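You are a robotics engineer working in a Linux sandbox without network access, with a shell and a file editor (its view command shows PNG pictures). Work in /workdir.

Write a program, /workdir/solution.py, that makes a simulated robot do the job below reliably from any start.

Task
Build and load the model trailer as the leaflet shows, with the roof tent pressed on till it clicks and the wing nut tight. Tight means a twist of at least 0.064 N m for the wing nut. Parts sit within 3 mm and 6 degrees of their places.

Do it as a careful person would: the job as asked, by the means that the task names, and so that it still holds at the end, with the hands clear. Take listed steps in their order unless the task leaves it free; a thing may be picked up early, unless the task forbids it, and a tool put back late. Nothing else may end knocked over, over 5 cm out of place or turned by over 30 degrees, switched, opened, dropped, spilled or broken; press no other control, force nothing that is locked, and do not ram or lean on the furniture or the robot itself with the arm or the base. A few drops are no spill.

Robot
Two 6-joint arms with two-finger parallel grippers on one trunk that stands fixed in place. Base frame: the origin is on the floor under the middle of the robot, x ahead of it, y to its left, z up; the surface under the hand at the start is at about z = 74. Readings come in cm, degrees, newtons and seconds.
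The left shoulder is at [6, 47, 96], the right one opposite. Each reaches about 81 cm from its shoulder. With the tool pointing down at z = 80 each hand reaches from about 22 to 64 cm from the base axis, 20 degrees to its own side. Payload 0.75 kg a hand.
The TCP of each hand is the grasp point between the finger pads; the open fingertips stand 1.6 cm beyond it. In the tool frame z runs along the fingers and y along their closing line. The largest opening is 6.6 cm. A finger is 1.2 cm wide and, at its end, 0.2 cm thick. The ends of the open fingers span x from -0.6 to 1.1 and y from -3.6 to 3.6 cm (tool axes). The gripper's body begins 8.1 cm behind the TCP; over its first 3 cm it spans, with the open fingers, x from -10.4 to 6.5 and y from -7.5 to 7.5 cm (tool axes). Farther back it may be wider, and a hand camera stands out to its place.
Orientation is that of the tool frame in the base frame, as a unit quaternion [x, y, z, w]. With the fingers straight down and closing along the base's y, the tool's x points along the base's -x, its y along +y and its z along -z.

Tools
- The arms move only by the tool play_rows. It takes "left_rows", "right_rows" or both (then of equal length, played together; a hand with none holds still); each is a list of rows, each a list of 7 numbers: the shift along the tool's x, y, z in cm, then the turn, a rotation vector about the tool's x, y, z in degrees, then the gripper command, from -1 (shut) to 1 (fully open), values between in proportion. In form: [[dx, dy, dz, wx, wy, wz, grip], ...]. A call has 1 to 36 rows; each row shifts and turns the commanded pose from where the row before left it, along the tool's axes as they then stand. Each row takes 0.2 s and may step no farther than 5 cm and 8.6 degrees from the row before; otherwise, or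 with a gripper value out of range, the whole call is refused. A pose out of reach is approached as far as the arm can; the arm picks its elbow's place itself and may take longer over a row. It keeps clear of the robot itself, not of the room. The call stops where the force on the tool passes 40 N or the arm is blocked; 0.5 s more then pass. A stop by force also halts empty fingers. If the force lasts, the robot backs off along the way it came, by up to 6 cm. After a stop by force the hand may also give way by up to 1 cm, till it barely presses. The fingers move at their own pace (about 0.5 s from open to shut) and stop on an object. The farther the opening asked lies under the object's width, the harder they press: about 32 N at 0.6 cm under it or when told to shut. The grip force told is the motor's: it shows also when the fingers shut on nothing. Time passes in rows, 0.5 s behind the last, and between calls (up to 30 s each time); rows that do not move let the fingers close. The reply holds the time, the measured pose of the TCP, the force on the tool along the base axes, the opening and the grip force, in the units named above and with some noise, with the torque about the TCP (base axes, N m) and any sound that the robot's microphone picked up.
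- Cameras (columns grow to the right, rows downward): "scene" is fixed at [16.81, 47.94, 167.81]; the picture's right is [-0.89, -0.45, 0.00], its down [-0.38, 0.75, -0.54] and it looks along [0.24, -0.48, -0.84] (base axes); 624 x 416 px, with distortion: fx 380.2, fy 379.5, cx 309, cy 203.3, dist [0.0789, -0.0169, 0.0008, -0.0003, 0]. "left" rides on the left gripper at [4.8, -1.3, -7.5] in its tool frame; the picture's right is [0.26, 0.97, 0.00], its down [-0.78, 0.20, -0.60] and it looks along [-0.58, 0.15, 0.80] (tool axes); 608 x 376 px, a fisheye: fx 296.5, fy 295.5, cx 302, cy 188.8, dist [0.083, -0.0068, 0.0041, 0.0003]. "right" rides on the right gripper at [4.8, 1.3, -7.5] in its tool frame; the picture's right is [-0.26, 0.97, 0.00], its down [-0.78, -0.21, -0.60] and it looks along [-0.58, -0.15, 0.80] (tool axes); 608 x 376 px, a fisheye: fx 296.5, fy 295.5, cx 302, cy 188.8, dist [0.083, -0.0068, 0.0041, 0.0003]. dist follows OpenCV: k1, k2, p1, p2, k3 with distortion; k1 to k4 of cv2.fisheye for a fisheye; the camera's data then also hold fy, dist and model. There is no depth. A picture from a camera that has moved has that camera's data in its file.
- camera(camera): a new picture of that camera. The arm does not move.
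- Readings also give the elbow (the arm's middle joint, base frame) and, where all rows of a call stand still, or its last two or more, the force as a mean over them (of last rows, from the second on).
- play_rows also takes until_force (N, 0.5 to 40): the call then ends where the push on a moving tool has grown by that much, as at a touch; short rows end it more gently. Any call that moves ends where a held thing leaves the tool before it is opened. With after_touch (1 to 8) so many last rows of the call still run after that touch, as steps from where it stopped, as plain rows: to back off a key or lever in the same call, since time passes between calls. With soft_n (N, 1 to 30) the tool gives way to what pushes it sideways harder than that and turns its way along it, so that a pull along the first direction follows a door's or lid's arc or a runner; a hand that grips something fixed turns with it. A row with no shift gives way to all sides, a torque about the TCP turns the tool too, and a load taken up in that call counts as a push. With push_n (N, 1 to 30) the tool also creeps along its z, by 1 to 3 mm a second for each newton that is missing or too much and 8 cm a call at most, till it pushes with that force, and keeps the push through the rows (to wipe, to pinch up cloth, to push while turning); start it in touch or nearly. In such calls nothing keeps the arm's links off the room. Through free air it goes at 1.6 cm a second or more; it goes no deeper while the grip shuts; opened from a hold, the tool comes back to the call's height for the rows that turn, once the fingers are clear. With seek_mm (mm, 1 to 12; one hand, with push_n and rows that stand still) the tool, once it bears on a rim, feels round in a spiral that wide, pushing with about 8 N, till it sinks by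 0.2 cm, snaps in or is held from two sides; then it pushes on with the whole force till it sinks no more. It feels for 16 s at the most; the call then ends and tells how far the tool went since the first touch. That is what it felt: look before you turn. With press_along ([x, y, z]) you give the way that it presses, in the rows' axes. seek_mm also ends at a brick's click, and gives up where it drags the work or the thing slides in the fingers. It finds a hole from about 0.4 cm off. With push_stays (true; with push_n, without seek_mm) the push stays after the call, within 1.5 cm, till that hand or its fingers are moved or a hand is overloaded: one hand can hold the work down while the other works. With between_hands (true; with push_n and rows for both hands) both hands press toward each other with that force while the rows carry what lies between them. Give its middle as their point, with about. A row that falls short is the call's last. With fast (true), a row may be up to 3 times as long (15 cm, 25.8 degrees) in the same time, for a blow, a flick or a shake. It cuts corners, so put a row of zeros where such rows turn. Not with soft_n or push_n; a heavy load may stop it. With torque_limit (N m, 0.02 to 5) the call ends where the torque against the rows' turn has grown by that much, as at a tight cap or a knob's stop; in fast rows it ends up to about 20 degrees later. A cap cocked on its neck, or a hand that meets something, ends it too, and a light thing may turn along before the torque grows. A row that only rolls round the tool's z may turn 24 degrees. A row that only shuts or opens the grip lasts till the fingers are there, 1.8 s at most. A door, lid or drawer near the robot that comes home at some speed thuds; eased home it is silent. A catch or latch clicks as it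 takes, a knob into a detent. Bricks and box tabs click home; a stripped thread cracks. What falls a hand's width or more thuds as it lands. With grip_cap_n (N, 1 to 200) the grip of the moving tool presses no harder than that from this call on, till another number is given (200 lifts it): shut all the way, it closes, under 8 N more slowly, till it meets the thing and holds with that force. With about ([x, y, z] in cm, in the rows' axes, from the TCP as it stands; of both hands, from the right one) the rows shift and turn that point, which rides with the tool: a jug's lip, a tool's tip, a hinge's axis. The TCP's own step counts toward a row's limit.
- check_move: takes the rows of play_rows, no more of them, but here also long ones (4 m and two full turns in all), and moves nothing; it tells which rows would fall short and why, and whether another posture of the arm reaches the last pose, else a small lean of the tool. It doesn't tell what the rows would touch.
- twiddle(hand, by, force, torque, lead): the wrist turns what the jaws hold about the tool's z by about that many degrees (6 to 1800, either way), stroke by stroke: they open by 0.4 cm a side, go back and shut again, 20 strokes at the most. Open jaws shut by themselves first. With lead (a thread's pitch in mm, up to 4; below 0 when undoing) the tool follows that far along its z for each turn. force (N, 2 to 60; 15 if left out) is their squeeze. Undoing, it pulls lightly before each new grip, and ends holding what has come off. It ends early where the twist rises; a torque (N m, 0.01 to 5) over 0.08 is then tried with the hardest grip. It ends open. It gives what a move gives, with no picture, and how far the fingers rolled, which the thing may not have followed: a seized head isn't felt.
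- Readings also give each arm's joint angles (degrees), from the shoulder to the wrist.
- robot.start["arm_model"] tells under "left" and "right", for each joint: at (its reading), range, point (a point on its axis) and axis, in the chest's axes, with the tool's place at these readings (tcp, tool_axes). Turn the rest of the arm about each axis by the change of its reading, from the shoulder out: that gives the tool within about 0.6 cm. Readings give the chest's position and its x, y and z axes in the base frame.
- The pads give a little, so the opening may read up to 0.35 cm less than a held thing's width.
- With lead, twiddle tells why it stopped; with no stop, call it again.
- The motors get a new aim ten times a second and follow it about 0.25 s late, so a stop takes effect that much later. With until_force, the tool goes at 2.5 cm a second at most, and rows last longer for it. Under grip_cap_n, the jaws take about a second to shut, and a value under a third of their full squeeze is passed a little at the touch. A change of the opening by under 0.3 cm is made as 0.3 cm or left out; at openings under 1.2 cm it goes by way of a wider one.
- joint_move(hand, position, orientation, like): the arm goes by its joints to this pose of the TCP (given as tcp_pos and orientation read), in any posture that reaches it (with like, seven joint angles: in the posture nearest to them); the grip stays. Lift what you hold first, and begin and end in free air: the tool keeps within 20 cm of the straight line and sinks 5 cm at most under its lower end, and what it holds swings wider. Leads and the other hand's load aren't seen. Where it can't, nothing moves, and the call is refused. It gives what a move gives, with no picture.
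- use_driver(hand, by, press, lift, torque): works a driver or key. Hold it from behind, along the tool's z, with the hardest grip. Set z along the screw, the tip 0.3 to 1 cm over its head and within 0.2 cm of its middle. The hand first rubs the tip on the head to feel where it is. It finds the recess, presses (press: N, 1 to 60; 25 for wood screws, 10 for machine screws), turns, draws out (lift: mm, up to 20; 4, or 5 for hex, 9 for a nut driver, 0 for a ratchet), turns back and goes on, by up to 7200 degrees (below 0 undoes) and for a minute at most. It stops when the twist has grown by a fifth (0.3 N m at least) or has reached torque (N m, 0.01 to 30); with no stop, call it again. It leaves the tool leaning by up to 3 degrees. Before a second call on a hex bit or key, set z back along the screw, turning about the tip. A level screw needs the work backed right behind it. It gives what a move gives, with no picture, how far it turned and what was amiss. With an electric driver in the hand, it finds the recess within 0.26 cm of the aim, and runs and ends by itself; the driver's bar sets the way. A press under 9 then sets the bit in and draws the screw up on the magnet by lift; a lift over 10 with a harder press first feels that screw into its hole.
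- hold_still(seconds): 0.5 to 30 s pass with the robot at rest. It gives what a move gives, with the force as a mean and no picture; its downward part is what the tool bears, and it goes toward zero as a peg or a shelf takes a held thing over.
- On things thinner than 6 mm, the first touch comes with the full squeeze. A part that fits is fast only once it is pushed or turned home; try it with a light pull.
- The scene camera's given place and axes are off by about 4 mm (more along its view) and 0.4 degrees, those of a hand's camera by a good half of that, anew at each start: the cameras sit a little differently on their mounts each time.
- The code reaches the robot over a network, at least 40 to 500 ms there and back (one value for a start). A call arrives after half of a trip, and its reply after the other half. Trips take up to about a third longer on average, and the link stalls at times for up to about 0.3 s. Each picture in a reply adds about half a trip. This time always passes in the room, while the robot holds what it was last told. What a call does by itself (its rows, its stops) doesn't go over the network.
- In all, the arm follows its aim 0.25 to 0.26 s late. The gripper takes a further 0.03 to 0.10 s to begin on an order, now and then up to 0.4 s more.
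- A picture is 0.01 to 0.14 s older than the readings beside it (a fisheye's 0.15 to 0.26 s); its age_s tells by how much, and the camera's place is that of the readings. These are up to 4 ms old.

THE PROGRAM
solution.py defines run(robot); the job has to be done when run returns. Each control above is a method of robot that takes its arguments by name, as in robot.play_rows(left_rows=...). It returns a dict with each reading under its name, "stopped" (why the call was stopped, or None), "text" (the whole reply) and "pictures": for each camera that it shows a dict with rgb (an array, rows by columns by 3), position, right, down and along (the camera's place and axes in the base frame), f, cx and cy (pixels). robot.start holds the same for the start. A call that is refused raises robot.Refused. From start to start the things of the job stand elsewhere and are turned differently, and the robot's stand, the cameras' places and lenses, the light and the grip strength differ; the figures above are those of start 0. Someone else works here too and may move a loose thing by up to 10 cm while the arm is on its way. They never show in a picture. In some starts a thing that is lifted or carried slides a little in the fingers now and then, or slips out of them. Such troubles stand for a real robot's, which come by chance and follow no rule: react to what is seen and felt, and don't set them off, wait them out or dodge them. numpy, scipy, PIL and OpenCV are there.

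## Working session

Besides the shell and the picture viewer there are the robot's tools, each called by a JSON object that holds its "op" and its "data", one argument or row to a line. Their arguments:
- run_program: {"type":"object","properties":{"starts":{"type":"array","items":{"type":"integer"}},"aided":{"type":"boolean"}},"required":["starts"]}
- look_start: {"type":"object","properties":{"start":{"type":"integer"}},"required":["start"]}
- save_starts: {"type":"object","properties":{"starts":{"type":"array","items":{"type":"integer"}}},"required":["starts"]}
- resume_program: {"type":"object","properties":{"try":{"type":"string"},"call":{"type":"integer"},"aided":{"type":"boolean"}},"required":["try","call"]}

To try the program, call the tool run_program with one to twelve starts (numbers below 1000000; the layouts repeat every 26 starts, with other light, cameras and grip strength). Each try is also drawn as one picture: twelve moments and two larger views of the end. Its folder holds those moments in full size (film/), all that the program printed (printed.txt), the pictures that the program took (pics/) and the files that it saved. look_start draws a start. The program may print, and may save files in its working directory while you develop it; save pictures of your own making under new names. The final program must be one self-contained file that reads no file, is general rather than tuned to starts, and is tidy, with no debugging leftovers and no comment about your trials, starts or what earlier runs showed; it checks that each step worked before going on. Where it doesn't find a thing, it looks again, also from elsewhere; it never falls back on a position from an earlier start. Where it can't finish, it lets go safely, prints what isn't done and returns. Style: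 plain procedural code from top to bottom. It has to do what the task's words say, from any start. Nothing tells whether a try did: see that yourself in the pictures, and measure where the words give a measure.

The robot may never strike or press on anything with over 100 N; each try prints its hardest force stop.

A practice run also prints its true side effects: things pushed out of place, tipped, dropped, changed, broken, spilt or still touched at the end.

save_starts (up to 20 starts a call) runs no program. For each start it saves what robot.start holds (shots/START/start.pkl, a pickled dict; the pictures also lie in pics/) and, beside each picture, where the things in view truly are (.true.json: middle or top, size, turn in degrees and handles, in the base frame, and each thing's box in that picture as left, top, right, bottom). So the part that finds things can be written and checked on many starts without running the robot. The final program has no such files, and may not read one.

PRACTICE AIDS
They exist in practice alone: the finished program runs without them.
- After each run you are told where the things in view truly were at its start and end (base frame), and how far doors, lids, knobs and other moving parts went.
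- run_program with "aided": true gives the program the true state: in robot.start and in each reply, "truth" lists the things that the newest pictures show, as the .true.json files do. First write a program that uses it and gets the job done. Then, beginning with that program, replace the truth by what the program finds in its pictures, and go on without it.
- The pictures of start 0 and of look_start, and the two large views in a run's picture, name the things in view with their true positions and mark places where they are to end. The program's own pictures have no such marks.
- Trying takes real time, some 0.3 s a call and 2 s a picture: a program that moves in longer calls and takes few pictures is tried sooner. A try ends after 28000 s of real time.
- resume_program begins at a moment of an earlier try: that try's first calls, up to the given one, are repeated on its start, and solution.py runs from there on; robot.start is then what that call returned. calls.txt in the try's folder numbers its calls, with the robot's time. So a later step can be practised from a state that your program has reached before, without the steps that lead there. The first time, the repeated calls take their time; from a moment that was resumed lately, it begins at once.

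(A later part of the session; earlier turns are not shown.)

```bash
cd /workdir; cat src/45_space.py src/50_sight.py src/60_plan.py
```

```text
# ---------------------------------------------------------------------------------------------
# Free space: a map of how high things stand, against which the hand and its load are checked.
# ---------------------------------------------------------------------------------------------
CELL, MAP_CORNER, MAP_SIZE = 0.1, np.array([10, -75]), (900, 1500)
MARGINS = (0.1, 0.3, 0.6, 1.2, 2.0)
TRUNK_FRONT, TRUNK_TOP = 16, 84


def skin(solids, spacing):
    """Points spread over the surfaces of convex solids."""
    points = []
    for corners in solids:
        for a, b, c in corners[ConvexHull(corners).simplices]:
            n = int(max(np.linalg.norm([b - a, c - a, c - b], axis=1)) / spacing * 1.5) + 1
            i, j = np.nonzero(np.add.outer(np.arange(n + 1), np.arange(n + 1)) <= n)
            points.append(a + np.outer(i, b - a) / n + np.outer(j, c - a) / n)
    points = np.concatenate([*solids, *points])
    return points[np.unique(np.round(points / spacing), axis=0, return_index=True)[1]]


def gripper_model():
    """The fingers as the camera sees them, and surface points of a finger and of the gripper's body."""
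    finger = finger_solids(1)
    tip, root = skin([np.concatenate(finger)], 0.25), skin(finger, 0.6)
    body = [block(-2.2, 2.2, -7.5, 7.5, -10.2, -7.0), block(3.6, 6.5, -3.6, 3.6, -11, -6.8),
            block(-10.4, 6.5, -3.2, 3.2, -15, -9.6), block(-3.5, 3.5, -3.5, 3.5, -24, -9.6)]
    return {"fingers": {side: make_shape(finger_solids(side)) for side in SIDES},
            "finger": np.vstack([tip[tip[:, 2] > -2], root[root[:, 2] < -2]]), "body": skin(body, 1.2)}


def height_map(job, without=()):
    """For each of the margins, the height of the things when they are grown by that margin."""
    heights = np.full(MAP_SIZE, job["board"]["pose"][2, 3] - BOARD_THICK, np.float32)
    heights[:round((TRUNK_FRONT - MAP_CORNER[0]) / CELL)] = TRUNK_TOP
    solids = [carry(thing["pose"], solid) for thing in job["things"] for solid in thing["shape"]["solids"]
              if thing["pose"] is not None and thing["name"] not in without]
    for solid in sorted(solids, key=lambda solid: solid[:, 2].max()):
        cells = np.round((solid[:, 1::-1] - MAP_CORNER[::-1]) / CELL).astype(np.int32)
        cv2.fillConvexPoly(heights, cv2.convexHull(cells), float(solid[:, 2].max()))
    grown, kernels = [], [cv2.getStructuringElement(kind, (3, 3)) for kind in (cv2.MORPH_CROSS, cv2.MORPH_RECT)]
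    for step in range(1, round(MARGINS[-1] / CELL) + 1):
        heights = cv2.dilate(heights, kernels[step % 2])
        if round(step * CELL, 2) in MARGINS:
            grown.append(heights + step * CELL)
    return grown


def headroom(heights, points):
    """How far the lowest of the points lies above a height map."""
    cells = np.clip(np.round((points[:, :2] - MAP_CORNER) / CELL).astype(int), 0, np.array(MAP_SIZE) - 1)
    return (points[:, 2] - heights[cells[:, 0], cells[:, 1]]).min()


def finger_points(job, *openings):
    finger = job["gripper"]["finger"]
    return np.vstack([(finger + (0, opening / 2, 0)) * (1, side, 1) for side in SIDES for opening in openings])


def clearance(job, space, pose, fingers):
    """0 if the hand at this pose would touch something, up to 3 with ample room."""
    fingers, body = carry(pose, fingers), carry(pose, job["gripper"]["body"])
    level = 0
    while level < 3 and headroom(space[level], fingers) > 0 and headroom(space[level + 2], body) > 0:
        level += 1
    return level


def within_reach(hand, pose):
    """The pose, drawn level toward the shoulder as far as the arm needs it."""
    wrist = pose[:3, 3] - HAND_LENGTH * pose[:3, 2] - SHOULDERS[hand]
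    allowed = np.sqrt(max(59.5**2 - wrist[2] ** 2, 1)) / np.hypot(wrist[0], wrist[1])
    return frame((*wrist[:2] * min(0, allowed - 1), 0)) @ pose


def travel_path(job, hand, goal):
    """Joint angles of the lowest way to a pose that keeps well above everything: up, across, down."""
    arm, start = job["arms"][hand], tool_pose(job, hand)
    load = arm["load"]
    heights = height_map(job, [load["name"]] if load else [])[-1]
    points = [finger_points(job, arm["width"], arm["opening"])[::5], job["gripper"]["body"][::2]]
    points = np.vstack(points + ([carry(arm["hold"], load["skin"])] if load else []))
    ends = []
    for pose in (start, goal):
        rise = max(0.0, -headroom(heights, carry(pose, points)) + 0.3)
        ends.append(within_reach(hand, raised(pose, rise)) if rise else pose)
    for level in min(end[2, 3] for end in ends) + np.arange(0, 30, 2.0):
        up, over = (within_reach(hand, raised(end, level - end[2, 3])) if level > end[2, 3] else end for end in ends)
        across = swing_path(hand, arm_joints(hand, up), arm_joints(hand, over))
        if all(headroom(heights, carry(arm_pose(hand, joints), points)) > -0.3 for joints in across):
            break
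    corners = [(start, ends[0]), (ends[0], up), None, (over, ends[1]), (ends[1], goal)]
    return [joints for pair in corners if pair is None or gap(*pair)[0] > 0.05
            for joints in (line_path(hand, *pair) if pair else across)]


def travel(job, hand, goal):
    """Takes a hand to a pose, after the other one has made way."""
    other = HANDS[hand == "left"]
    if not job["arms"][other]["parked"]:
        park(job, other)
    job["arms"][hand]["parked"] = False
    return follow(job, hand, travel_path(job, hand, goal))


def pointing(yaw, lean=0.0, toward=0.0):
    """The tool pointing down, then leaning toward a bearing. At yaw 0 its camera faces away from the robot."""
    return turn(2, toward) @ turn(1, -lean) @ turn(2, yaw - toward) @ turn(1, 180)


def park(job, hand):
    side = 1 if hand == "left" else -1
    job["arms"][hand]["parked"] = True
    return follow(job, hand, travel_path(job, hand, frame((32, 42 * side, 100)) @ pointing(0)))


# ---------------------------------------------------------------------------------------------
# Looking: pictures from the hands, and the errors of the cameras and joints.
# ---------------------------------------------------------------------------------------------


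def camera_frame(picture):
    axes = np.array([picture["right"], picture["down"], picture["along"]]).T
    return frame(picture["position"], Rotation.from_matrix(axes).as_matrix())


def seen_from(pose, origin, doubt):
    """A doubt given in the frame origin, as a doubt in the frame pose."""
    m = adjoint(inverse(pose) @ origin)
    return m @ doubt @ m.T


def measure_mount(job, hand, picture):
    """Where the camera truly sits on the tool, from how the open fingers show in its picture."""
    arm = job["arms"][hand]
    told = inverse(arm_pose(hand, arm["read"])) @ camera_frame(picture)
    marks = [(line + (0, side * arm["width"] / 2, 0), normal) for side in SIDES for line, normal in finger_model(side)[1]]
    screens = [block(0, 0.1, 0, 0.1, -30, -29)]
    doubt = seen_from(np.eye(4), told, spread(0.17, 0.17, 0.3, 0.17, 0.17, 0.17))
    fit = fit_pose(make_view(picture, told), make_shape([], marks, screens, 0.1), np.eye(4), doubt)
    return inverse(fit["pose"]) @ told if fit["match"] > 0.5 else told


def aim_view(job, view):
    """Sets a hand view's camera and fingers by the present calibration."""
    arm = job["arms"][view["by"]]
    view["tool"] = arm_pose(view["by"], view["read"] + arm["offsets"])
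    view["camera"] = view["tool"] @ arm["mount"]
    view["hand"] = [(job["gripper"]["fingers"][side], view["tool"] @ frame((0, side * view["width"] / 2, 0)), 0.1)
                    for side in SIDES]
    return view


def take_view(job, hand):
    arm = job["arms"][hand]
    picture = job["robot"].camera(camera=hand)["pictures"][hand]
    return aim_view(job, {**make_view(picture, None), "by": hand, "read": arm["read"], "width": arm["width"]})


def look_pose(job, hand, point, distance, yaw, lean=0.0, toward=0.0, lowest=0.0):
    """An easy pose near the wished one from which the point shows between the fingertips, or None."""
    mount = job["arms"][hand]["mount"]
    ahead = mount[:3, 3] + unit((-0.38, -0.08 * mount[1, 3], 1)) * distance
    wish = pointing(yaw, lean, toward)
    turns = np.array([pointing(yaw + more, tilt, bearing) for more in (0, -30, 30, -60, 60)
                      for tilt in range(0, 56, 5) for bearing in range(0, 360, 30)])
    poses = frame(point) @ turns @ frame(-ahead)
    change = np.arccos(np.clip((np.einsum("nij,ij->n", turns, wish) - 2) / 2, -1, 1))
    costs = np.where(poses[:, 2, 3] > lowest, strain(hand, poses) + 2 * change, np.inf)
    space, fingers = height_map(job), finger_points(job, WIDE_OPEN)
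    for k in np.argsort(costs)[:60]:
        if costs[k] < np.inf and clearance(job, space, raised(poses[k], -2), fingers) == 3:
            return poses[k]
    return None


def find_board(picture, height):
    """The board's rough pose, from where the scene picture shows wood with plain table round it."""
    cell, corner = 0.5, np.array([0, -80])
    x, y = np.meshgrid(corner[0] + cell * np.arange(220), corner[1] + cell * np.arange(320), indexing="ij")
    local = carry(inverse(camera_frame(picture)), np.stack([x, y, np.full(x.shape, height)], -1))
    ground = cv2.remap(picture["rgb"], to_pixels(picture, local).astype(np.float32), None, cv2.INTER_LINEAR) + 4.0
    warmth, light = np.log(ground[..., 0] / ground[..., 2]), ground.max(2)
    lit = light > 0.45 * np.percentile(light, 95)
    table, wood = np.percentile(warmth[lit], (20, 95))
    evidence = (np.clip((2 * warmth - table - wood) / (0.5 * (wood - table)), -1, 1) * lit).astype(np.float32)
    best = (-np.inf, None)
    u, v = np.meshgrid(*[cell * np.arange(-100, 101)] * 2, indexing="ij")
    for yaw in np.arange(-40, 40.1, 2):
        c, s = np.cos(np.radians(yaw)), np.sin(np.radians(yaw))
        beyond = np.maximum(np.abs(c * u + s * v) - BOARD_HALF[0], np.abs(c * v - s * u) - BOARD_HALF[1])
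        pattern = np.select([beyond < -3, beyond < 0, beyond < 3], [0.3, 1, -1], 0).astype(np.float32)
        scores = cv2.filter2D(evidence, -1, pattern, borderType=cv2.BORDER_CONSTANT)
        at = np.unravel_index(scores.argmax(), scores.shape)
        if scores[at] > best[0]:
            best = (scores[at], flat(x[at], y[at], height, yaw))
    return best[1]


def calibrate(job, sightings):
    """Finds the joint offsets and the poses of the board and trailer that agree best with all sightings."""
    def poses_of(values):
        return {"board": flat(*values[12:16]), "trailer": flat(*values[16:18], values[14] + DECK_HEIGHT, values[18])}

    def misfit(values):
        poses, out = poses_of(values), [values[:12] / np.tile((1, 1, 1, 3, 3, 3), 2), (values[12:] - first[12:]) / 10]
        for view, name, seen, weight in sightings:
            offsets = values[6:12] if view["by"] == "right" else values[:6]
            camera = arm_pose(view["by"], view["read"] + offsets) @ job["arms"][view["by"]]["mount"]
            miss = weight @ to_twist(inverse(camera @ seen) @ poses[name])
            out.append(miss / (1 + miss @ miss / 40) ** 0.25)
        return np.concatenate([*out, [(values[14] - TABLE_HEIGHT - BOARD_THICK) / 0.3]])

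    board, trailer = job["board"]["pose"], job["trailer"]["pose"]
    first = np.r_[(*(job["arms"][hand]["offsets"] for hand in HANDS),
                   board[:3, 3], yaw_of(board), trailer[:2, 3], yaw_of(trailer))]
    values = least_squares(misfit, first, max_nfev=12).x
    job["arms"]["left"]["offsets"], job["arms"]["right"]["offsets"] = values[:6], values[6:12]
    for name, pose in poses_of(values).items():
        job[name]["pose"] = pose


def wrist_doubt(view, pose, shift, angle):
    """The doubt about a thing's pose that comes from the arm which holds the camera."""
    return seen_from(pose, view["tool"] @ frame((0, 0, -HAND_LENGTH / 2)), spread(*[shift] * 3, *[angle] * 3))


def sighting(view, name, fit):
    """A thing's pose as the camera saw it, with the weight that this deserves."""
    noise = np.linalg.inv(fit["info"] / 6 + 1e-4 * np.eye(6)) + wrist_doubt(view, fit["pose"], 0.07, 0.12)
    return view, name, inverse(view["camera"]) @ fit["pose"], np.linalg.cholesky(np.linalg.inv(noise)).T


def blockers(job, *without):
    """The known things that may hide something."""
    return [(thing["shape"], thing["pose"], 0.1) for thing in job["things"]
            if thing["pose"] is not None and not any(thing is other for other in without)]


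# ---------------------------------------------------------------------------------------------
# Planning: which hand takes a part how, and where it sets it down on the way if it has to.
# ---------------------------------------------------------------------------------------------
FINGERTIP = np.array([0.4, 0, 1.66])
HAND_CORNERS = np.array([(-0.1, 0, 1.66), (0.92, 0, 1.66), (6.9, 0, -6.3), (-10.8, 0, -9.1)])
ACROSS_X, ACROSS_Y, ACROSS_Z = [turn(2, 90)], [np.eye(4)], [turn(0, 90)]
ALL_ROUND = [turn(2, angle) for angle in range(0, 180, 15)]
GRIPS = {  # closing lines, the width there, points to hold, how far the fingertips go past them, and a cost
    "trailer": [(ACROSS_Y, 1.36, [(-8.2, 3.3, -2.05)], 0.7, 0)],
    "tank": [(ACROSS_Y, 4.2, [(0, 0, 1.85)], 0.3, 0), (ACROSS_X, 5.6, [(0, 0, 1.85)], 0.3, 0.4),
             (ALL_ROUND, 1.36, [(0, 0, 3.7)], 0.15, 4.0)],
    "cooler": [(ACROSS_Y, 4.1, [(0, 0, 1.9)], 0.3, 0), (ACROSS_X, 5.5, [(0, 0, 1.9)], 0.3, 0.4)],
    "chest": [(ACROSS_Y, 3.45, [(0, 0, 1.65)], 0.25, 0), (ACROSS_X, 5.8, [(0, 0, 1.65)], 0.25, 0.6)],
    "can": [(ACROSS_Y, 1.58, [(0, 0, 2.6)], 0.2, 0), (ACROSS_X, 3.36, [(0, 0, 2.5), (0, 0, 1.2)], 0.1, 0.1),
            (ACROSS_Z, 4.47, [(0, 0, 2.23)], 0.15, 0.5)],
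    "bottle": [(ALL_ROUND, 2.16, [(0, 0, 2.2), (0, 0, 1.2)], 0.3, 0), (ACROSS_Z, 4.38, [(0, 0, 2.19)], 0.3, 0.5)],
    "mudguard": [(ACROSS_Y, 2.6, [(0, 0, 2.05)], 0.5, 0)],
    "side": [(ACROSS_Y, 0.56, [(x, 0, 1.7) for x in (0, -2, 2, -4, 4, -6.7, 6.7)], 0.5, 0)],
    "end": [(ACROSS_Y, 0.56, [(x, 0, z) for x in (0, -1.6, 1.6, -4, 4)], 0.5, cost) for z, cost in ((1.7, 0), (2.3, 0.3))],
    "hoop": [(ACROSS_Y, 0.86, [(x, 0, 6.9) for x in (0, -1.8, 1.8, -5.2, 5.2)], 0.7, 0),
             (ACROSS_X, 0.86, [(x, 0, 4.8) for x in (-5.6, 5.6)], 0.1, 0.6)],
    "rack": [(ACROSS_X, 0.45, [(x, y, 0.85) for x in (-5.07, 5.07) for y in (0, -2.2, 2.2)], 0.45, 0)],
    "wheel": [(ALL_ROUND, 5.66, [(0, 0, 1.1)], 0.35, 0)],
    "tent": [(ACROSS_Y, 5.18, [(0, 0, 1.45)], 0.35, 0)],
    "nut": [(ACROSS_X, 3.02, [(0, 0, 1.1)], 0.65, 0), (ACROSS_X, 3.02, [(0, 0, 1.3)], 0.2, 1.5),
            (ACROSS_Y, 1.26, [(0, 0, 0.6)], 0.25, 1.0)]}
LET_GO = {"mudguard": 0.5, "nut": 0.45}  # how high over its seat the hand stops lowering a part
CRAMPED = (np.inf, 1.0, 0.3, 0.0)
PLAY_TO_TAKE, PLAY_TO_LEAVE, RELAY_COST = 0.8, 0.4, 2.0
STRIP = -19.2  # the middle of the strip of table in front of the board


def grasps_of(kind):
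    """The tool's frames in the part's frame, with the widths that they hold and their costs."""
    leans, tip = np.r_[-60:61:5, 70:291:10], FINGERTIP * (0.25 if kind == "nut" else 1, 1, 1)
    entries = [(frame(point) @ line @ turn(2, flip) @ turn(1, 180 + lean) @ frame((0, 0, depth) - tip),
                width, cost + 0.1 * np.hypot(*point[:2]))
               for lines, width, points, depth, cost in GRIPS[kind]
               for line in lines for flip in (0, 180) for point in points for lean in leans]
    return dict(zip(("poses", "widths", "costs"), map(np.array, zip(*entries))))


def hold_costs(poses, part, lift=3.0):
    """For each pose of a part, each hand and each grasp: how hard it is to hold the part so and lift it."""
    grasps = part["grasps"]
    costs = np.full((len(poses), len(HANDS), len(grasps["costs"])), np.inf)
    for pose, row in zip(poses, costs):
        upward = pose[2] @ grasps["poses"]
        lean = np.degrees(np.arccos(np.clip(-upward[:, 2], -1, 1)))
        usable = (lean < 56) & (np.abs(upward[:, 1]) < 0.45)
        usable &= (upward[:, :3] @ HAND_CORNERS.T).min(1) + upward[:, 3] > carry(pose, part["skin"])[:, 2].min() + 0.1
        tools = pose @ grasps["poses"][usable]
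        for k, hand in enumerate(HANDS):
            row[k, usable] = strain(hand, np.stack([tools, raised(tools, lift)])).mean(0)
        row += (lean / 45) ** 2 + grasps["costs"] / 2
    return costs


def seat_costs(poses, part):
    """The same for poses on the trailer, where the nut has to be held by its wings from straight above."""
    if part["kind"] != "nut":
        return hold_costs(poses, part)
    grasps = part["grasps"]
    axial = (grasps["poses"][:, 2, 2] < -0.999) & (grasps["widths"] == grasps["widths"].max())
    return np.where(axial, hold_costs(poses, part, 1.0), np.inf)


def likenesses(part, pose):
    """The poses in which a part looks and fits the same."""
    step = 15 if part["kind"] in (*ROUND, "nut") else 360 if part["kind"] == "rack" else 180
    return [pose @ turn(2, angle) for angle in range(0, 360, step)]


def relay_poses(job, part, space):
    """Free poses for a part, upright or lying as it does now: some where both hands reach, some near it."""
    board, up = job["board"]["pose"], part["pose"][2, :3]
    lanes = np.r_[np.arange(-12.5, 13, 1.5), [] if part["kind"] in ROUND else STRIP]
    spots = carry(board, [(x, y, 0) for x in lanes for y in np.arange(-38.5, 39, 1.5)])
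    spots[:, 2] = ground_height(job, spots)
    shared = np.max([np.linalg.norm((spots - SHOULDERS[hand])[:, :2], axis=1) for hand in HANDS], axis=0)
    near = np.linalg.norm(spots - part["pose"][:3, 3], axis=1) + 99 * (spots[:, 2] < board[2, 3])
    rests = [] if part["kind"] in ("side", "end", "hoop") else [np.eye(4)]
    if up[2] < 0.7:
        axis = np.eye(3)[np.abs(up).argmax()] * np.sign(up[np.abs(up).argmax()])
        rests.append(frame(rotation=Rotation.align_vectors([(0, 0, 1)], [axis])[0].as_matrix()))
    poses = []
    for rest in rests:
        rest = rest @ frame(-part["skin"].mean(0))
        rest = raised(rest, -carry(rest, part["skin"])[:, 2].min())
        turned = [turn(2, yaw_of(board) + yaw) @ rest for yaw in range(0, 360, 15)]
        outlines = [carry(pose, np.vstack([part["skin"][::3], *part["shape"]["solids"]])) * (1, 1, 0) for pose in turned]
        for order, count in ((shared, 4), (near, 2)):
            taken = []
            for spot in spots[np.argsort(order)]:
                level = 2 if spot[2] == board[2, 3] else 1
                if any(np.linalg.norm(spot - other) < 4 for other in taken) or headroom(space[level], spot[None]) < -0.7:
                    continue
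                free = [frame(spot) @ pose for pose, outline in zip(turned, outlines)
                        if headroom(space[level], spot + outline) > -0.7 and ground_height(job, spot + outline).min() == spot[2]]
                poses, taken = poses + free, taken + [spot] * bool(free)
                if len(taken) == count:
                    break
    return poses


def cramping(job, space, part, pose, index, play):
    """What it costs for lack of room to have the open fingers round a part, at one of its grasps."""
    fingers = finger_points(job, min(WIDE_OPEN, part["grasps"]["widths"][index] + play))
    return CRAMPED[clearance(job, space, pose @ part["grasps"]["poses"][index], fingers)]


def plan_move(job, part, place):
    """The first leg of the cheapest way of a part to its place, as a dict, or None if there is no way."""
    grasps, space = part["grasps"], height_map(job, [part["name"]])
    goals = likenesses(part, raised(place, LET_GO.get(part["kind"], 0)))
    poses = [part["pose"], *goals, *relay_poses(job, part, space)]
    costs, first = hold_costs(poses, part), 1 + len(goals)
    for hand, grasp in part["failed"]:
        costs[0, HANDS.index(hand), np.linalg.norm(grasps["poses"] - grasp, axis=(1, 2)) < 0.4] += 0.7
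    costs[1:first] = 1.5 * seat_costs(goals, part)
    checked = np.zeros(costs.shape[::2], bool)
    while True:
        values = [np.r_[np.inf, np.zeros(len(goals)), np.full(len(poses) - first, np.inf)]]
        for _ in range(2):
            onward = (costs + values[-1][:, None, None]).min(0)
            values.append(np.r_[values[0][:first], (costs[first:] + onward).min((1, 2)) + RELAY_COST])
        node, legs, unchecked = 0, [], set()
        for value in values[::-1]:
            onward = costs + value[:, None, None]
            totals = costs[node] + onward.min(0)
            ranked = [(node, onward[:, hand, grasp].argmin(), hand, grasp, totals[hand, grasp])
                      for hand, grasp in zip(*np.unravel_index(np.argsort(totals, axis=None)[:40], totals.shape))
                      if totals[hand, grasp] < np.inf]
            if not ranked:
                return None
            legs.append(ranked[0])
            if not checked[ranked[0][:2], ranked[0][3]].all():
                unchecked |= {(end, grasp) for *ends, _, grasp, _ in ranked for end in ends if not checked[end, grasp]}
            node = ranked[0][1]
            if node < first:
                break
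        if not unchecked:
            _, node, hand, grasp, cost = legs[0]
            return {"hand": HANDS[hand], "grasp": grasps["poses"][grasp], "width": grasps["widths"][grasp],
                    "goal": poses[node], "last": node < first, "cost": cost}
        for node, grasp in unchecked:
            play = PLAY_TO_LEAVE if 0 < node < first else PLAY_TO_TAKE
            costs[node, :, grasp] += cramping(job, space, part, poses[node], grasp, play)
            checked[node, grasp] = True
```

```bash
cd /workdir; cat src/55_find.py
```

```text
# ---------------------------------------------------------------------------------------------
# Finding things.
# ---------------------------------------------------------------------------------------------
FOUND, SURELY_FOUND, GRID = 0.4, 0.7, 0.3
ROUND = ("bottle", "wheel")
GREY, GREEN = ((0, 0), (0.05, -0.12)), ((-0.04, -0.25), (-0.02, -0.6))
TINTS = {  # the palest and the fullest look of each part's colour, as log(red / green) and log(blue / green)
    "tank": ((-0.2, 0.17), (-0.65, 0.48)), "can": ((0.35, -0.04), (1.2, -0.2)), "chest": ((0.18, -0.7), (0.32, -1.8)),
    "bottle": ((0.42, -0.65), (0.75, -1.35)), "mudguard": GREEN, "side": GREEN, "end": GREEN,
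    "cooler": ((0, 0), (0.08, -0.17)), "wheel": GREY, "rack": GREY, "hoop": ((0, 0), (0.2, -0.35)),
    "tent": ((0.08, -0.25), (0.25, -0.7)), "nut": ((0.12, -0.4), (0.5, -1.2))}
LIGHTNESS = {"cooler": (0.15, 9), "wheel": (-9, -0.8), "rack": (-9, -0.8), "nut": (-1.1, 9)}
ON_SIDE, ON_END, UPSIDE_DOWN = turn(0, 90), turn(1, 90), turn(0, 180)
OTHER_RESTS = {"tank": (ON_SIDE, ON_END), "cooler": (ON_SIDE, ON_END, UPSIDE_DOWN), "chest": (ON_SIDE, ON_END),
               "can": (ON_SIDE, ON_END), "bottle": (ON_SIDE,), "mudguard": (ON_SIDE, UPSIDE_DOWN), "side": (ON_SIDE,),
               "end": (ON_SIDE,), "hoop": (ON_SIDE,), "rack": (), "wheel": (ON_SIDE,), "tent": (ON_SIDE, UPSIDE_DOWN),
               "nut": (ON_SIDE, UPSIDE_DOWN)}


def colours_of(view):
    """For each pixel log(red / green), log(blue / green), and its lightness against the usual one."""
    if "colours" not in view:
        logs = np.log(cv2.blur(view["lens"]["rgb"], (3, 3)) + np.float32(6))
        usual = np.percentile(logs[::4, ::4, 1], 70)
        view["colours"] = np.dstack([logs[..., ::2] - logs[..., 1:2], logs[..., 1] - usual]).astype(np.float32)
    return view["colours"]


def suits(colours, kind):
    """How well colours suit a kind of part, washed out by glare or not."""
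    chroma, (pale, full) = colours[..., :2], np.array(TINTS[kind], np.float32)
    share = np.clip((chroma - pale) @ (full - pale) / ((full - pale) @ (full - pale)), 0, 1)
    tint = np.exp(-((chroma - pale - share[..., None] * (full - pale)) ** 2).sum(-1) / (2 * 0.08**2))
    if kind == "nut":
        tint = np.maximum(tint, np.clip(8 * colours[..., 2] - 1.5, 0, 1))
    dark, light = LIGHTNESS.get(kind, (-9, 9))
    return tint * np.clip(1 - 3.5 * np.maximum(dark - colours[..., 2], colours[..., 2] - light), 0.1, 1)


def surface_pixels(view, thing, pose, others):
    """Pixels that the thing would fill."""
    points = thing["skin"][np.random.default_rng(0).permutation(len(thing["skin"]))[:60]]
    points = carry(pose, 0.9 * points + 0.1 * points.mean(0))
    pixels = to_pixels(view["lens"], carry(inverse(view["camera"]), points))
    return pixels[in_picture(view, pixels) & ~hidden(points, view["camera"][:3, 3], [*view["hand"], *others])]


def rough_poses(view, thing, guesses, radius, keep, others=()):
    """Slides each guess over the table, up to radius each way, and gives those that best meet the picture."""
    found, tint = [], suits(colours_of(view), thing["kind"]) if thing["kind"] in TINTS else None
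    for guess in guesses:
        index = visible_edges(view, thing["shape"], guess, others)
        if len(index) < 12:
            continue
        index = index[np.random.default_rng(0).permutation(len(index))[:200]]
        pixels, normals, weights, motion = project_edges(view, thing["shape"], guess, index)
        motion = motion[:, :, :3] @ guess[:2, :3].T
        width = np.clip(np.ptp(pixels, axis=0).max() / 24, 1.2, 3)
        steps = np.arange(-radius, radius + 1e-6, max(radius / 14, 0.85 * width / np.abs(motion).max((1, 2)).mean()))
        shifts = np.stack(np.meshgrid(steps, steps), -1).reshape(-1, 2)
        scores = nearness(view, pixels, normals, motion, shifts, width) @ weights / (weights.sum() + 3)
        if tint is not None:
            at = (surface_pixels(view, thing, guess, others) + (shifts @ motion.mean(0).T)[:, None]).astype(int)
            scores *= 0.2 + tint.take(at[..., 1] * tint.shape[1] + at[..., 0], mode="clip").sum(1) / (at.shape[1] + 1)
        found.append((scores.max(), frame((*shifts[scores.argmax()], 0)) @ guess))
    best = []
    for score, pose in sorted(found, key=lambda entry: -entry[0]):
        if len(best) < keep and all(np.dot(gap(pose, other), (1, 0.07)) > 1 for _, other in best):
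            best.append((score, pose))
    return best


def on_trailer(job):
    return [thing for thing in job["things"] if thing["seat"] is not None]


def move_trailer(job, pose):
    for thing in on_trailer(job):
        thing["pose"] = pose @ thing["seat"]


def loaded_trailer(job):
    return joined([(thing["shape"], thing["seat"]) for thing in on_trailer(job)])


def find_large(view, shape, middle, reach, others):
    """The best fit of a large level shape within reach of a pose, or None."""
    steps = np.arange(-reach, reach + 1, 5)
    guesses = [frame((x, y, 0)) @ middle @ turn(2, yaw) for x in steps for y in steps for yaw in (-6, -2, 2, 6)]
    fits = [fit_pose(view, shape, pose, wrist_doubt(view, pose, 0.6, 2.5) + spread(1, 1, 0.1, 0.1, 0.1, 3), others)
            for _, pose in rough_poses(view, {"kind": None, "shape": shape}, guesses, 3.5, 3, others)]
    trace("  large", [(round(fit["match"], 2), round(fit["count"])) for fit in fits])
    fits = [fit for fit in fits if fit["match"] > 0.55 and fit["count"] > 150]
    return max(fits, key=lambda fit: fit["match"], default=None)


def ground_height(job, points):
    """The height of the board or table under each point."""
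    board = job["board"]["pose"]
    on_board = (np.abs(carry(inverse(board), points)[..., :2]) < BOARD_HALF).all(-1)
    return board[2, 3] - BOARD_THICK * ~on_board


def rested(job, thing, pose):
    """The pose, raised or lowered until the thing touches the board or table."""
    points = carry(pose, thing["skin"])
    return raised(pose, (ground_height(job, points) - points[:, 2]).max())


def rest_guesses(job, thing, spot, rest):
    """Ways in which a thing may lie at a spot on one of its sides, also leaning on the board's edge."""
    middle, size = thing["skin"].mean(0), np.ptp(thing["skin"], axis=0).max()
    board = job["board"]["pose"]
    local = carry(inverse(board), (*spot, 0))[:2]
    beyond = np.abs(local) - BOARD_HALF
    outward = yaw_of(board) + (90 * np.sign(local[1]) if beyond[1] > beyond[0] else 180 * (local[0] < 0))
    tilts = (0, min(18, 70 / size)) if -1.5 < beyond.max() < size / 2 + 1.5 else (0,)
    upright = rest[2, 2] > 0.9
    span = 1 if upright and thing["kind"] in ROUND else 180 if abs(rest[2, 2]) > 0.9 and thing["kind"] != "rack" else 360
    return [rested(job, thing, flat(*spot, 0, outward) @ turn(1, tilt) @ turn(2, yaw) @ rest @ frame(-middle))
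            for tilt in tilts for yaw in np.arange(0, span, np.clip(90 / size, 6, 20))]


def table_grid(job):
    """Points over the board and the table round it, about as high as the middles of loose parts."""
    x, y = np.meshgrid(np.arange(-22.5, 34, GRID), np.arange(-54, 54, GRID), indexing="ij")
    return np.stack([x, y, np.full(x.shape, 0.4)], -1)


def grid_edges(view, grid, pixels):
    """How strong an edge shows at each cell's pixel. On the board's rim only edges that cross it count."""
    gx, gy = view["gx"] / view["floor"], view["gy"] / view["floor"]
    tensor = np.dstack([(gx * gx).sum(2), 2 * (gx * gy).sum(2), (gy * gy).sum(2)])
    tensor = cv2.blur(tensor / np.maximum(40, tensor[..., :1] + tensor[..., 2:]), (3, 3))
    xx, xy, yy = cv2.remap(tensor, pixels, None, cv2.INTER_LINEAR).transpose(2, 0, 1)
    edges, beyond = xx + yy, np.abs(grid[..., :2]) - BOARD_HALF
    for axis in (0, 1):
        x, y = unit(np.gradient(pixels, axis=axis)).transpose(2, 0, 1)
        on_rim = (np.abs(beyond[..., 1 - axis]) < 0.8) & (beyond[..., axis] < 0.8)
        edges = np.where(on_rim, xx * x * x + xy * x * y + yy * y * y, edges)
    return np.clip(1.1 * edges - 0.1, 0, 1).astype(np.float32)


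def from_above(job, view):
    """A view's colours and edges on the table's grid, and how well it shows each cell."""
    if "above" not in view:
        grid, back = table_grid(job), inverse(view["camera"])
        free = np.ones(view["gx"].shape[:2], np.uint8)
        for shape, pose, _ in view["hand"]:
            for solid in shape["solids"]:
                local = carry(back @ pose, (solid[:, None] + solid[::2]).reshape(-1, 3) / 2)
                cv2.fillConvexPoly(free, cv2.convexHull(to_pixels(view["lens"], local).astype(np.int32)), 0)
        local = carry(back @ job["board"]["pose"], grid)
        pixels, ranges = to_pixels(view["lens"], local).astype(np.float32), np.linalg.norm(local, axis=2)
        steep = (view["camera"][2, 3] - job["board"]["pose"][2, 3]) / ranges
        free = cv2.remap(cv2.erode(free, np.ones((9, 9), np.uint8)), pixels, None, cv2.INTER_NEAREST)
        view["above"] = (cv2.remap(colours_of(view), pixels, None, cv2.INTER_LINEAR), grid_edges(view, grid, pixels),
                         (free * (local[..., 2] > 1) * steep**3 * 30 / np.maximum(ranges, 20)).astype(np.float32))
    return view["above"]


def spot_scores(job, thing, views):
    """For each cell of the grid, how much the views show of the thing's colour with edges that nothing known explains."""
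    grid, back = table_grid(job), inverse(job["board"]["pose"])
    solids = [carry(back @ pose, solid) for shape, pose, _ in blockers(job, thing) for solid in shape["solids"]]
    total, weight = 0, 0.3
    for view in views:
        colours, edges, share = from_above(job, view)
        eye, free = carry(back, view["camera"][:3, 3]), np.ones(share.shape, np.uint8)
        for solid in solids[1:]:
            cast = eye + (solid - eye) * (eye[2] - grid[0, 0, 2]) / np.maximum(eye[2] - solid[:, 2:], 2)
            cv2.fillConvexPoly(free, cv2.convexHull(((cast - grid[0, 0])[:, 1::-1] / GRID).astype(np.int32)), 0)
        free = cv2.erode(free, np.ones((5, 5), np.uint8)) * (share > 0)
        evidence = suits(colours, thing["kind"]) * np.minimum(1, 4 * cv2.blur(edges * free, (7, 7)))
        total, weight = total + share * free * evidence, weight + share * free
    size = np.ptp(thing["skin"], axis=0).max()
    scores = cv2.GaussianBlur((total / weight).astype(np.float32), (0, 0), min(1.4, 0.25 * size) / GRID)
    length = int(3 * size / GRID)
    return scores - np.maximum(cv2.blur(scores, (length, 1)), cv2.blur(scores, (1, length)))


def likely_spots(job, thing, views):
    """The best spots for a thing. The nut, being much like wood in colour, gets more of them."""
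    scores, grid, spots = spot_scores(job, thing, views), carry(job["board"]["pose"], table_grid(job)), []
    least, count = max(0.015, 0.15 * scores.max()), 12 if thing["kind"] == "nut" else 3
    while len(spots) < count and scores.max() > least:
        spots.append(grid[np.unravel_index(scores.argmax(), scores.shape)])
        scores[np.linalg.norm(grid - spots[-1], axis=2) < 3] = 0
    return spots


def agree(job, thing, pose, doubt, views):
    """Fits a pose to several views in turn. Gives a score of how well they bear it out, and the pose."""
    hits, edges, tints, others = 0, 6, [0.5], blockers(job, thing)
    for view in views:
        slack = wrist_doubt(view, pose, 0.1, 0.25)
        fit = fit_pose(view, thing["shape"], pose, doubt + slack, others)
        if fit["count"] == 0:
            continue
        hits, edges = hits + fit["count"] / (1 + 0.015 * fit["strayed"] ** 2), edges + fit["count"] / fit["match"]
        at = surface_pixels(view, thing, fit["pose"], others).astype(int)
        tints += list(suits(colours_of(view)[at[:, 1], at[:, 0]], thing["kind"]))
        info = np.linalg.inv(np.linalg.inv(fit["info"] / 4 + 1e-4 * np.eye(6)) + slack)
        doubt = np.linalg.inv(np.linalg.inv(doubt) + info)
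        pose = pose @ from_twist(doubt @ info @ to_twist(inverse(pose) @ fit["pose"]))
        if hits < 0.4 * (edges - 6):
            break
    return hits / edges * min(1, 0.6 + np.mean(tints)), pose


def best_views(job, thing, point, views, count):
    """The views that show the space round a point best."""
    cloud = point + 1.5 * unit(np.random.default_rng(0).normal(size=(30, 3))) * (1, 1, 0.2)
    scores = []
    for view in views:
        local = carry(inverse(view["camera"]), cloud)
        shown = in_picture(view, to_pixels(view["lens"], local), 8) & (local[:, 2] > 1)
        shown &= ~hidden(cloud, view["camera"][:3, 3], view["hand"] + blockers(job, thing))
        distance = np.linalg.norm(local[0])
        scores.append(shown.mean() ** 2 * 30 / max(18, distance) * (view["camera"][2, 3] - point[2]) / distance)
    return [views[k] for k in np.argsort(scores)[::-1][:count] if scores[k] > 0.2]


def doubt_about(thing, pose, shift, angle):
    """The doubt about a thing that rests somewhere, given for shifts along the table and turns on it."""
    middle = frame(carry(pose, thing["skin"].mean(0)))
    return spinless(thing, seen_from(pose, middle, spread(shift, shift, 0.6 * shift, 0.7 * angle, 0.7 * angle, angle)))


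def spinless(thing, doubt):
    """The doubt, less any turn of a round thing about its own axis."""
    keep = np.diag([1, 1, 1, 1, 1, 0.01 if thing["kind"] in ROUND else 1])
    return keep @ doubt @ keep


def locate(job, thing, views, spots):
    """Searches the views for a loose thing at some spots. Gives a score and its pose, or None for that."""
    best, others, radius = (FOUND, None), blockers(job, thing), 0.6 + 0.35 * np.ptp(thing["skin"], axis=0).max()
    for rests, count in (([np.eye(4)], len(spots)), (OTHER_RESTS[thing["kind"]], 4)):
        for spot in spots[:count]:
            near = best_views(job, thing, spot, views, 3)
            guesses = [guess for rest in rests for guess in rest_guesses(job, thing, spot[:2], rest)]
            for _, pose in rough_poses(near[0], thing, guesses, radius, 3, others) if near else ():
                pose = rested(job, thing, pose)
                score, pose = agree(job, thing, pose, doubt_about(thing, pose, 0.35, 7), near)
                score -= 0.2 * max(0, abs(rested(job, thing, pose)[2, 3] - pose[2, 3]) - 0.3) + 0.04 * (1 - pose[2, 2])
                trace("   try", thing["name"], pose[2, :3], len(near), score, to_twist(inverse(job["board"]["pose"]) @ pose))
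                best = max(best, (score, pose), key=lambda entry: entry[0])
                if score < 0.3:
                    break
            if best[0] > SURELY_FOUND:
                return best
    return best


SURVEY = (  # hand, what to look at, a point on it, distance, and the tool's yaw, lean and bearing of lean
    ("right", "trailer", (0, 0, 0), 25, 0, 0, 0), ("right", "trailer", (0, -2, 0), 21, -60, 30, 0),
    ("right", "board", (-12, -30, 0), 27, -90, 30, 90), ("right", "trailer", (0, -2, 0), 21, 90, 20, 90),
    ("right", "board", (6, -38, 0), 28, 90, 30, -90), ("right", "board", (-8, -42, 0), 27, 120, 30, -60),
    ("right", "trailer", (0, 0, 0), 21, 160, 25, 0),
    ("left", "trailer", (0, 11, 0), 27, -50, 15, -50), ("left", "trailer", (0, 13, 0), 21, -130, 35, -30),
    ("left", "board", (-12, 40, 0), 27, -120, 30, 60), ("left", "board", (-12, 30, 0), 30, -90, 30, 90),
    ("left", "board", (6, 44, 0), 27, -90, 15, 90), ("left", "board", (-12, 22, 0), 30, 0, 15, 180),
    ("left", "trailer", (0, 14, 0), 21, 40, 30, -70), ("left", "board", (0, 22, 0), 30, 90, 30, -90),
    ("left", "board", (18, 38, 0), 27, 130, 30, -50), ("left", "board", (16, 26, 0), 27, 130, 30, -30))
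HOLDERS = {"side 1": (-12.5, -10.05, 1.33, 90), "side 2": (-12.5, 10.95, 1.33, 90), "end 1": (-13, -27.55, 1.33, 90),
           "end 2": (-8, -27.55, 1.33, 90), "hoop 1": (-3, -25.54, 1.33, 90), "hoop 2": (1.8, -25.54, 1.33, 90),
           "rack 1": (10.53, -29.05, 1.08, 0)}
SEARCH_ORDER = ("tank", "chest", "can", "bottle", "mudguard", "wheel", "cooler", "tent", "side", "end", "hoop", "rack", "nut")


def sightings_in(job, view, shapes, known, slack):
    """Sightings of the trailer and the board: known ones are fitted near their poses, others searched for."""
    out = []
    for name, shape in shapes.items():
        pose = job[name]["pose"]
        others = [(shapes[other], job[other]["pose"], 0.1) for other in known if other != name]
        if name in known:
            doubt = wrist_doubt(view, pose, slack, 2.3 * slack) + spread(slack, slack, 0.05, 0.1, 0.1, slack)
            fit = fit_pose(view, shape, pose, doubt, others)
        else:
            fit = find_large(view, shape, pose, 5, others) if known or name == "trailer" else None
        trace("  sighting", name, *((fit["match"], fit["count"], fit["strayed"], to_twist(inverse(pose) @ fit["pose"])) if fit else ()))
        if fit and fit["match"] > 0.5 and fit["count"] > 60:
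            out.append(sighting(view, name, fit))
    return out


def survey(job):
    """Looks over the table with both hands and calibrates the arms by it. Gives the views, or None."""
    board, trailer = job["board"], job["trailer"]
    board["pose"] = find_board(job["robot"].start["pictures"]["scene"], TABLE_HEIGHT + BOARD_THICK)
    trailer["pose"] = raised(board["pose"], DECK_HEIGHT)
    stock = [(thing["shape"], flat(*HOLDERS[thing["name"]])) for thing in job["things"] if thing["name"] in HOLDERS]
    shapes = {"trailer": trailer["shape"], "board": joined([(board["shape"], np.eye(4)), *stock])}
    views, sightings = [], []
    for hand, name, point, distance, *bearing in SURVEY:
        pose = look_pose(job, hand, carry(job[name]["pose"], point), distance, *bearing, lowest=TABLE_HEIGHT + 16)
        if pose is None or not travel(job, hand, pose):
            continue
        views.append(take_view(job, hand))
        count = sum(view["by"] == hand and seen == "trailer" for view, seen, _, _ in sightings)
        known = {seen for _, seen, _, _ in sightings} if count else set()
        sightings += sightings_in(job, views[-1], shapes, known, 0.7 / max(1, count))
        calibrate(job, sightings)
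        trace("survey", hand, [name for other, name, _, _ in sightings if other is views[-1]], job["arms"][hand]["offsets"], to_twist(board["pose"]), to_twist(inverse(board["pose"]) @ trailer["pose"]))
    if len({(view["by"], seen) for view, seen, _, _ in sightings}) < 4:
        return None
    sightings = [found for view in views for found in sightings_in(job, aim_view(job, view), shapes, shapes, 0.12)]
    calibrate(job, sightings)
    trace("calibrated", len(sightings), *(arm["offsets"] for arm in job["arms"].values()), to_twist(board["pose"]), to_twist(inverse(board["pose"]) @ trailer["pose"]))
    return [aim_view(job, view) for view in views]


def find_parts(job, views):
    """Checks that the holders hold their parts, and searches the views for all other parts."""
    held = [thing for thing in job["things"] if thing["name"] in HOLDERS]
    for part in held:
        part["pose"] = job["board"]["pose"] @ flat(*HOLDERS[part["name"]])
    for part in held:
        near = best_views(job, part, carry(part["pose"], part["skin"].mean(0)), views, 3)
        poses = [part["pose"] @ turn(2, yaw) for yaw in (0, 180)[:1 + (part["kind"] == "rack")]]
        fits = [agree(job, part, pose, doubt_about(part, pose, 0.15, 1.2), near) for pose in poses]
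        score, pose = max(fits, key=lambda fit: fit[0])
        trace("holder", part["name"], score, to_twist(inverse(poses[0]) @ pose))
        part["pose"] = pose if score > FOUND else None
    for kind in SEARCH_ORDER:
        for part in job["things"]:
            if part["kind"] == kind and part["pose"] is None:
                score, part["pose"] = locate(job, part, views, likely_spots(job, part, views))
                trace("found", part["name"], score, part["pose"] is not None and to_twist(part["pose"]))
```

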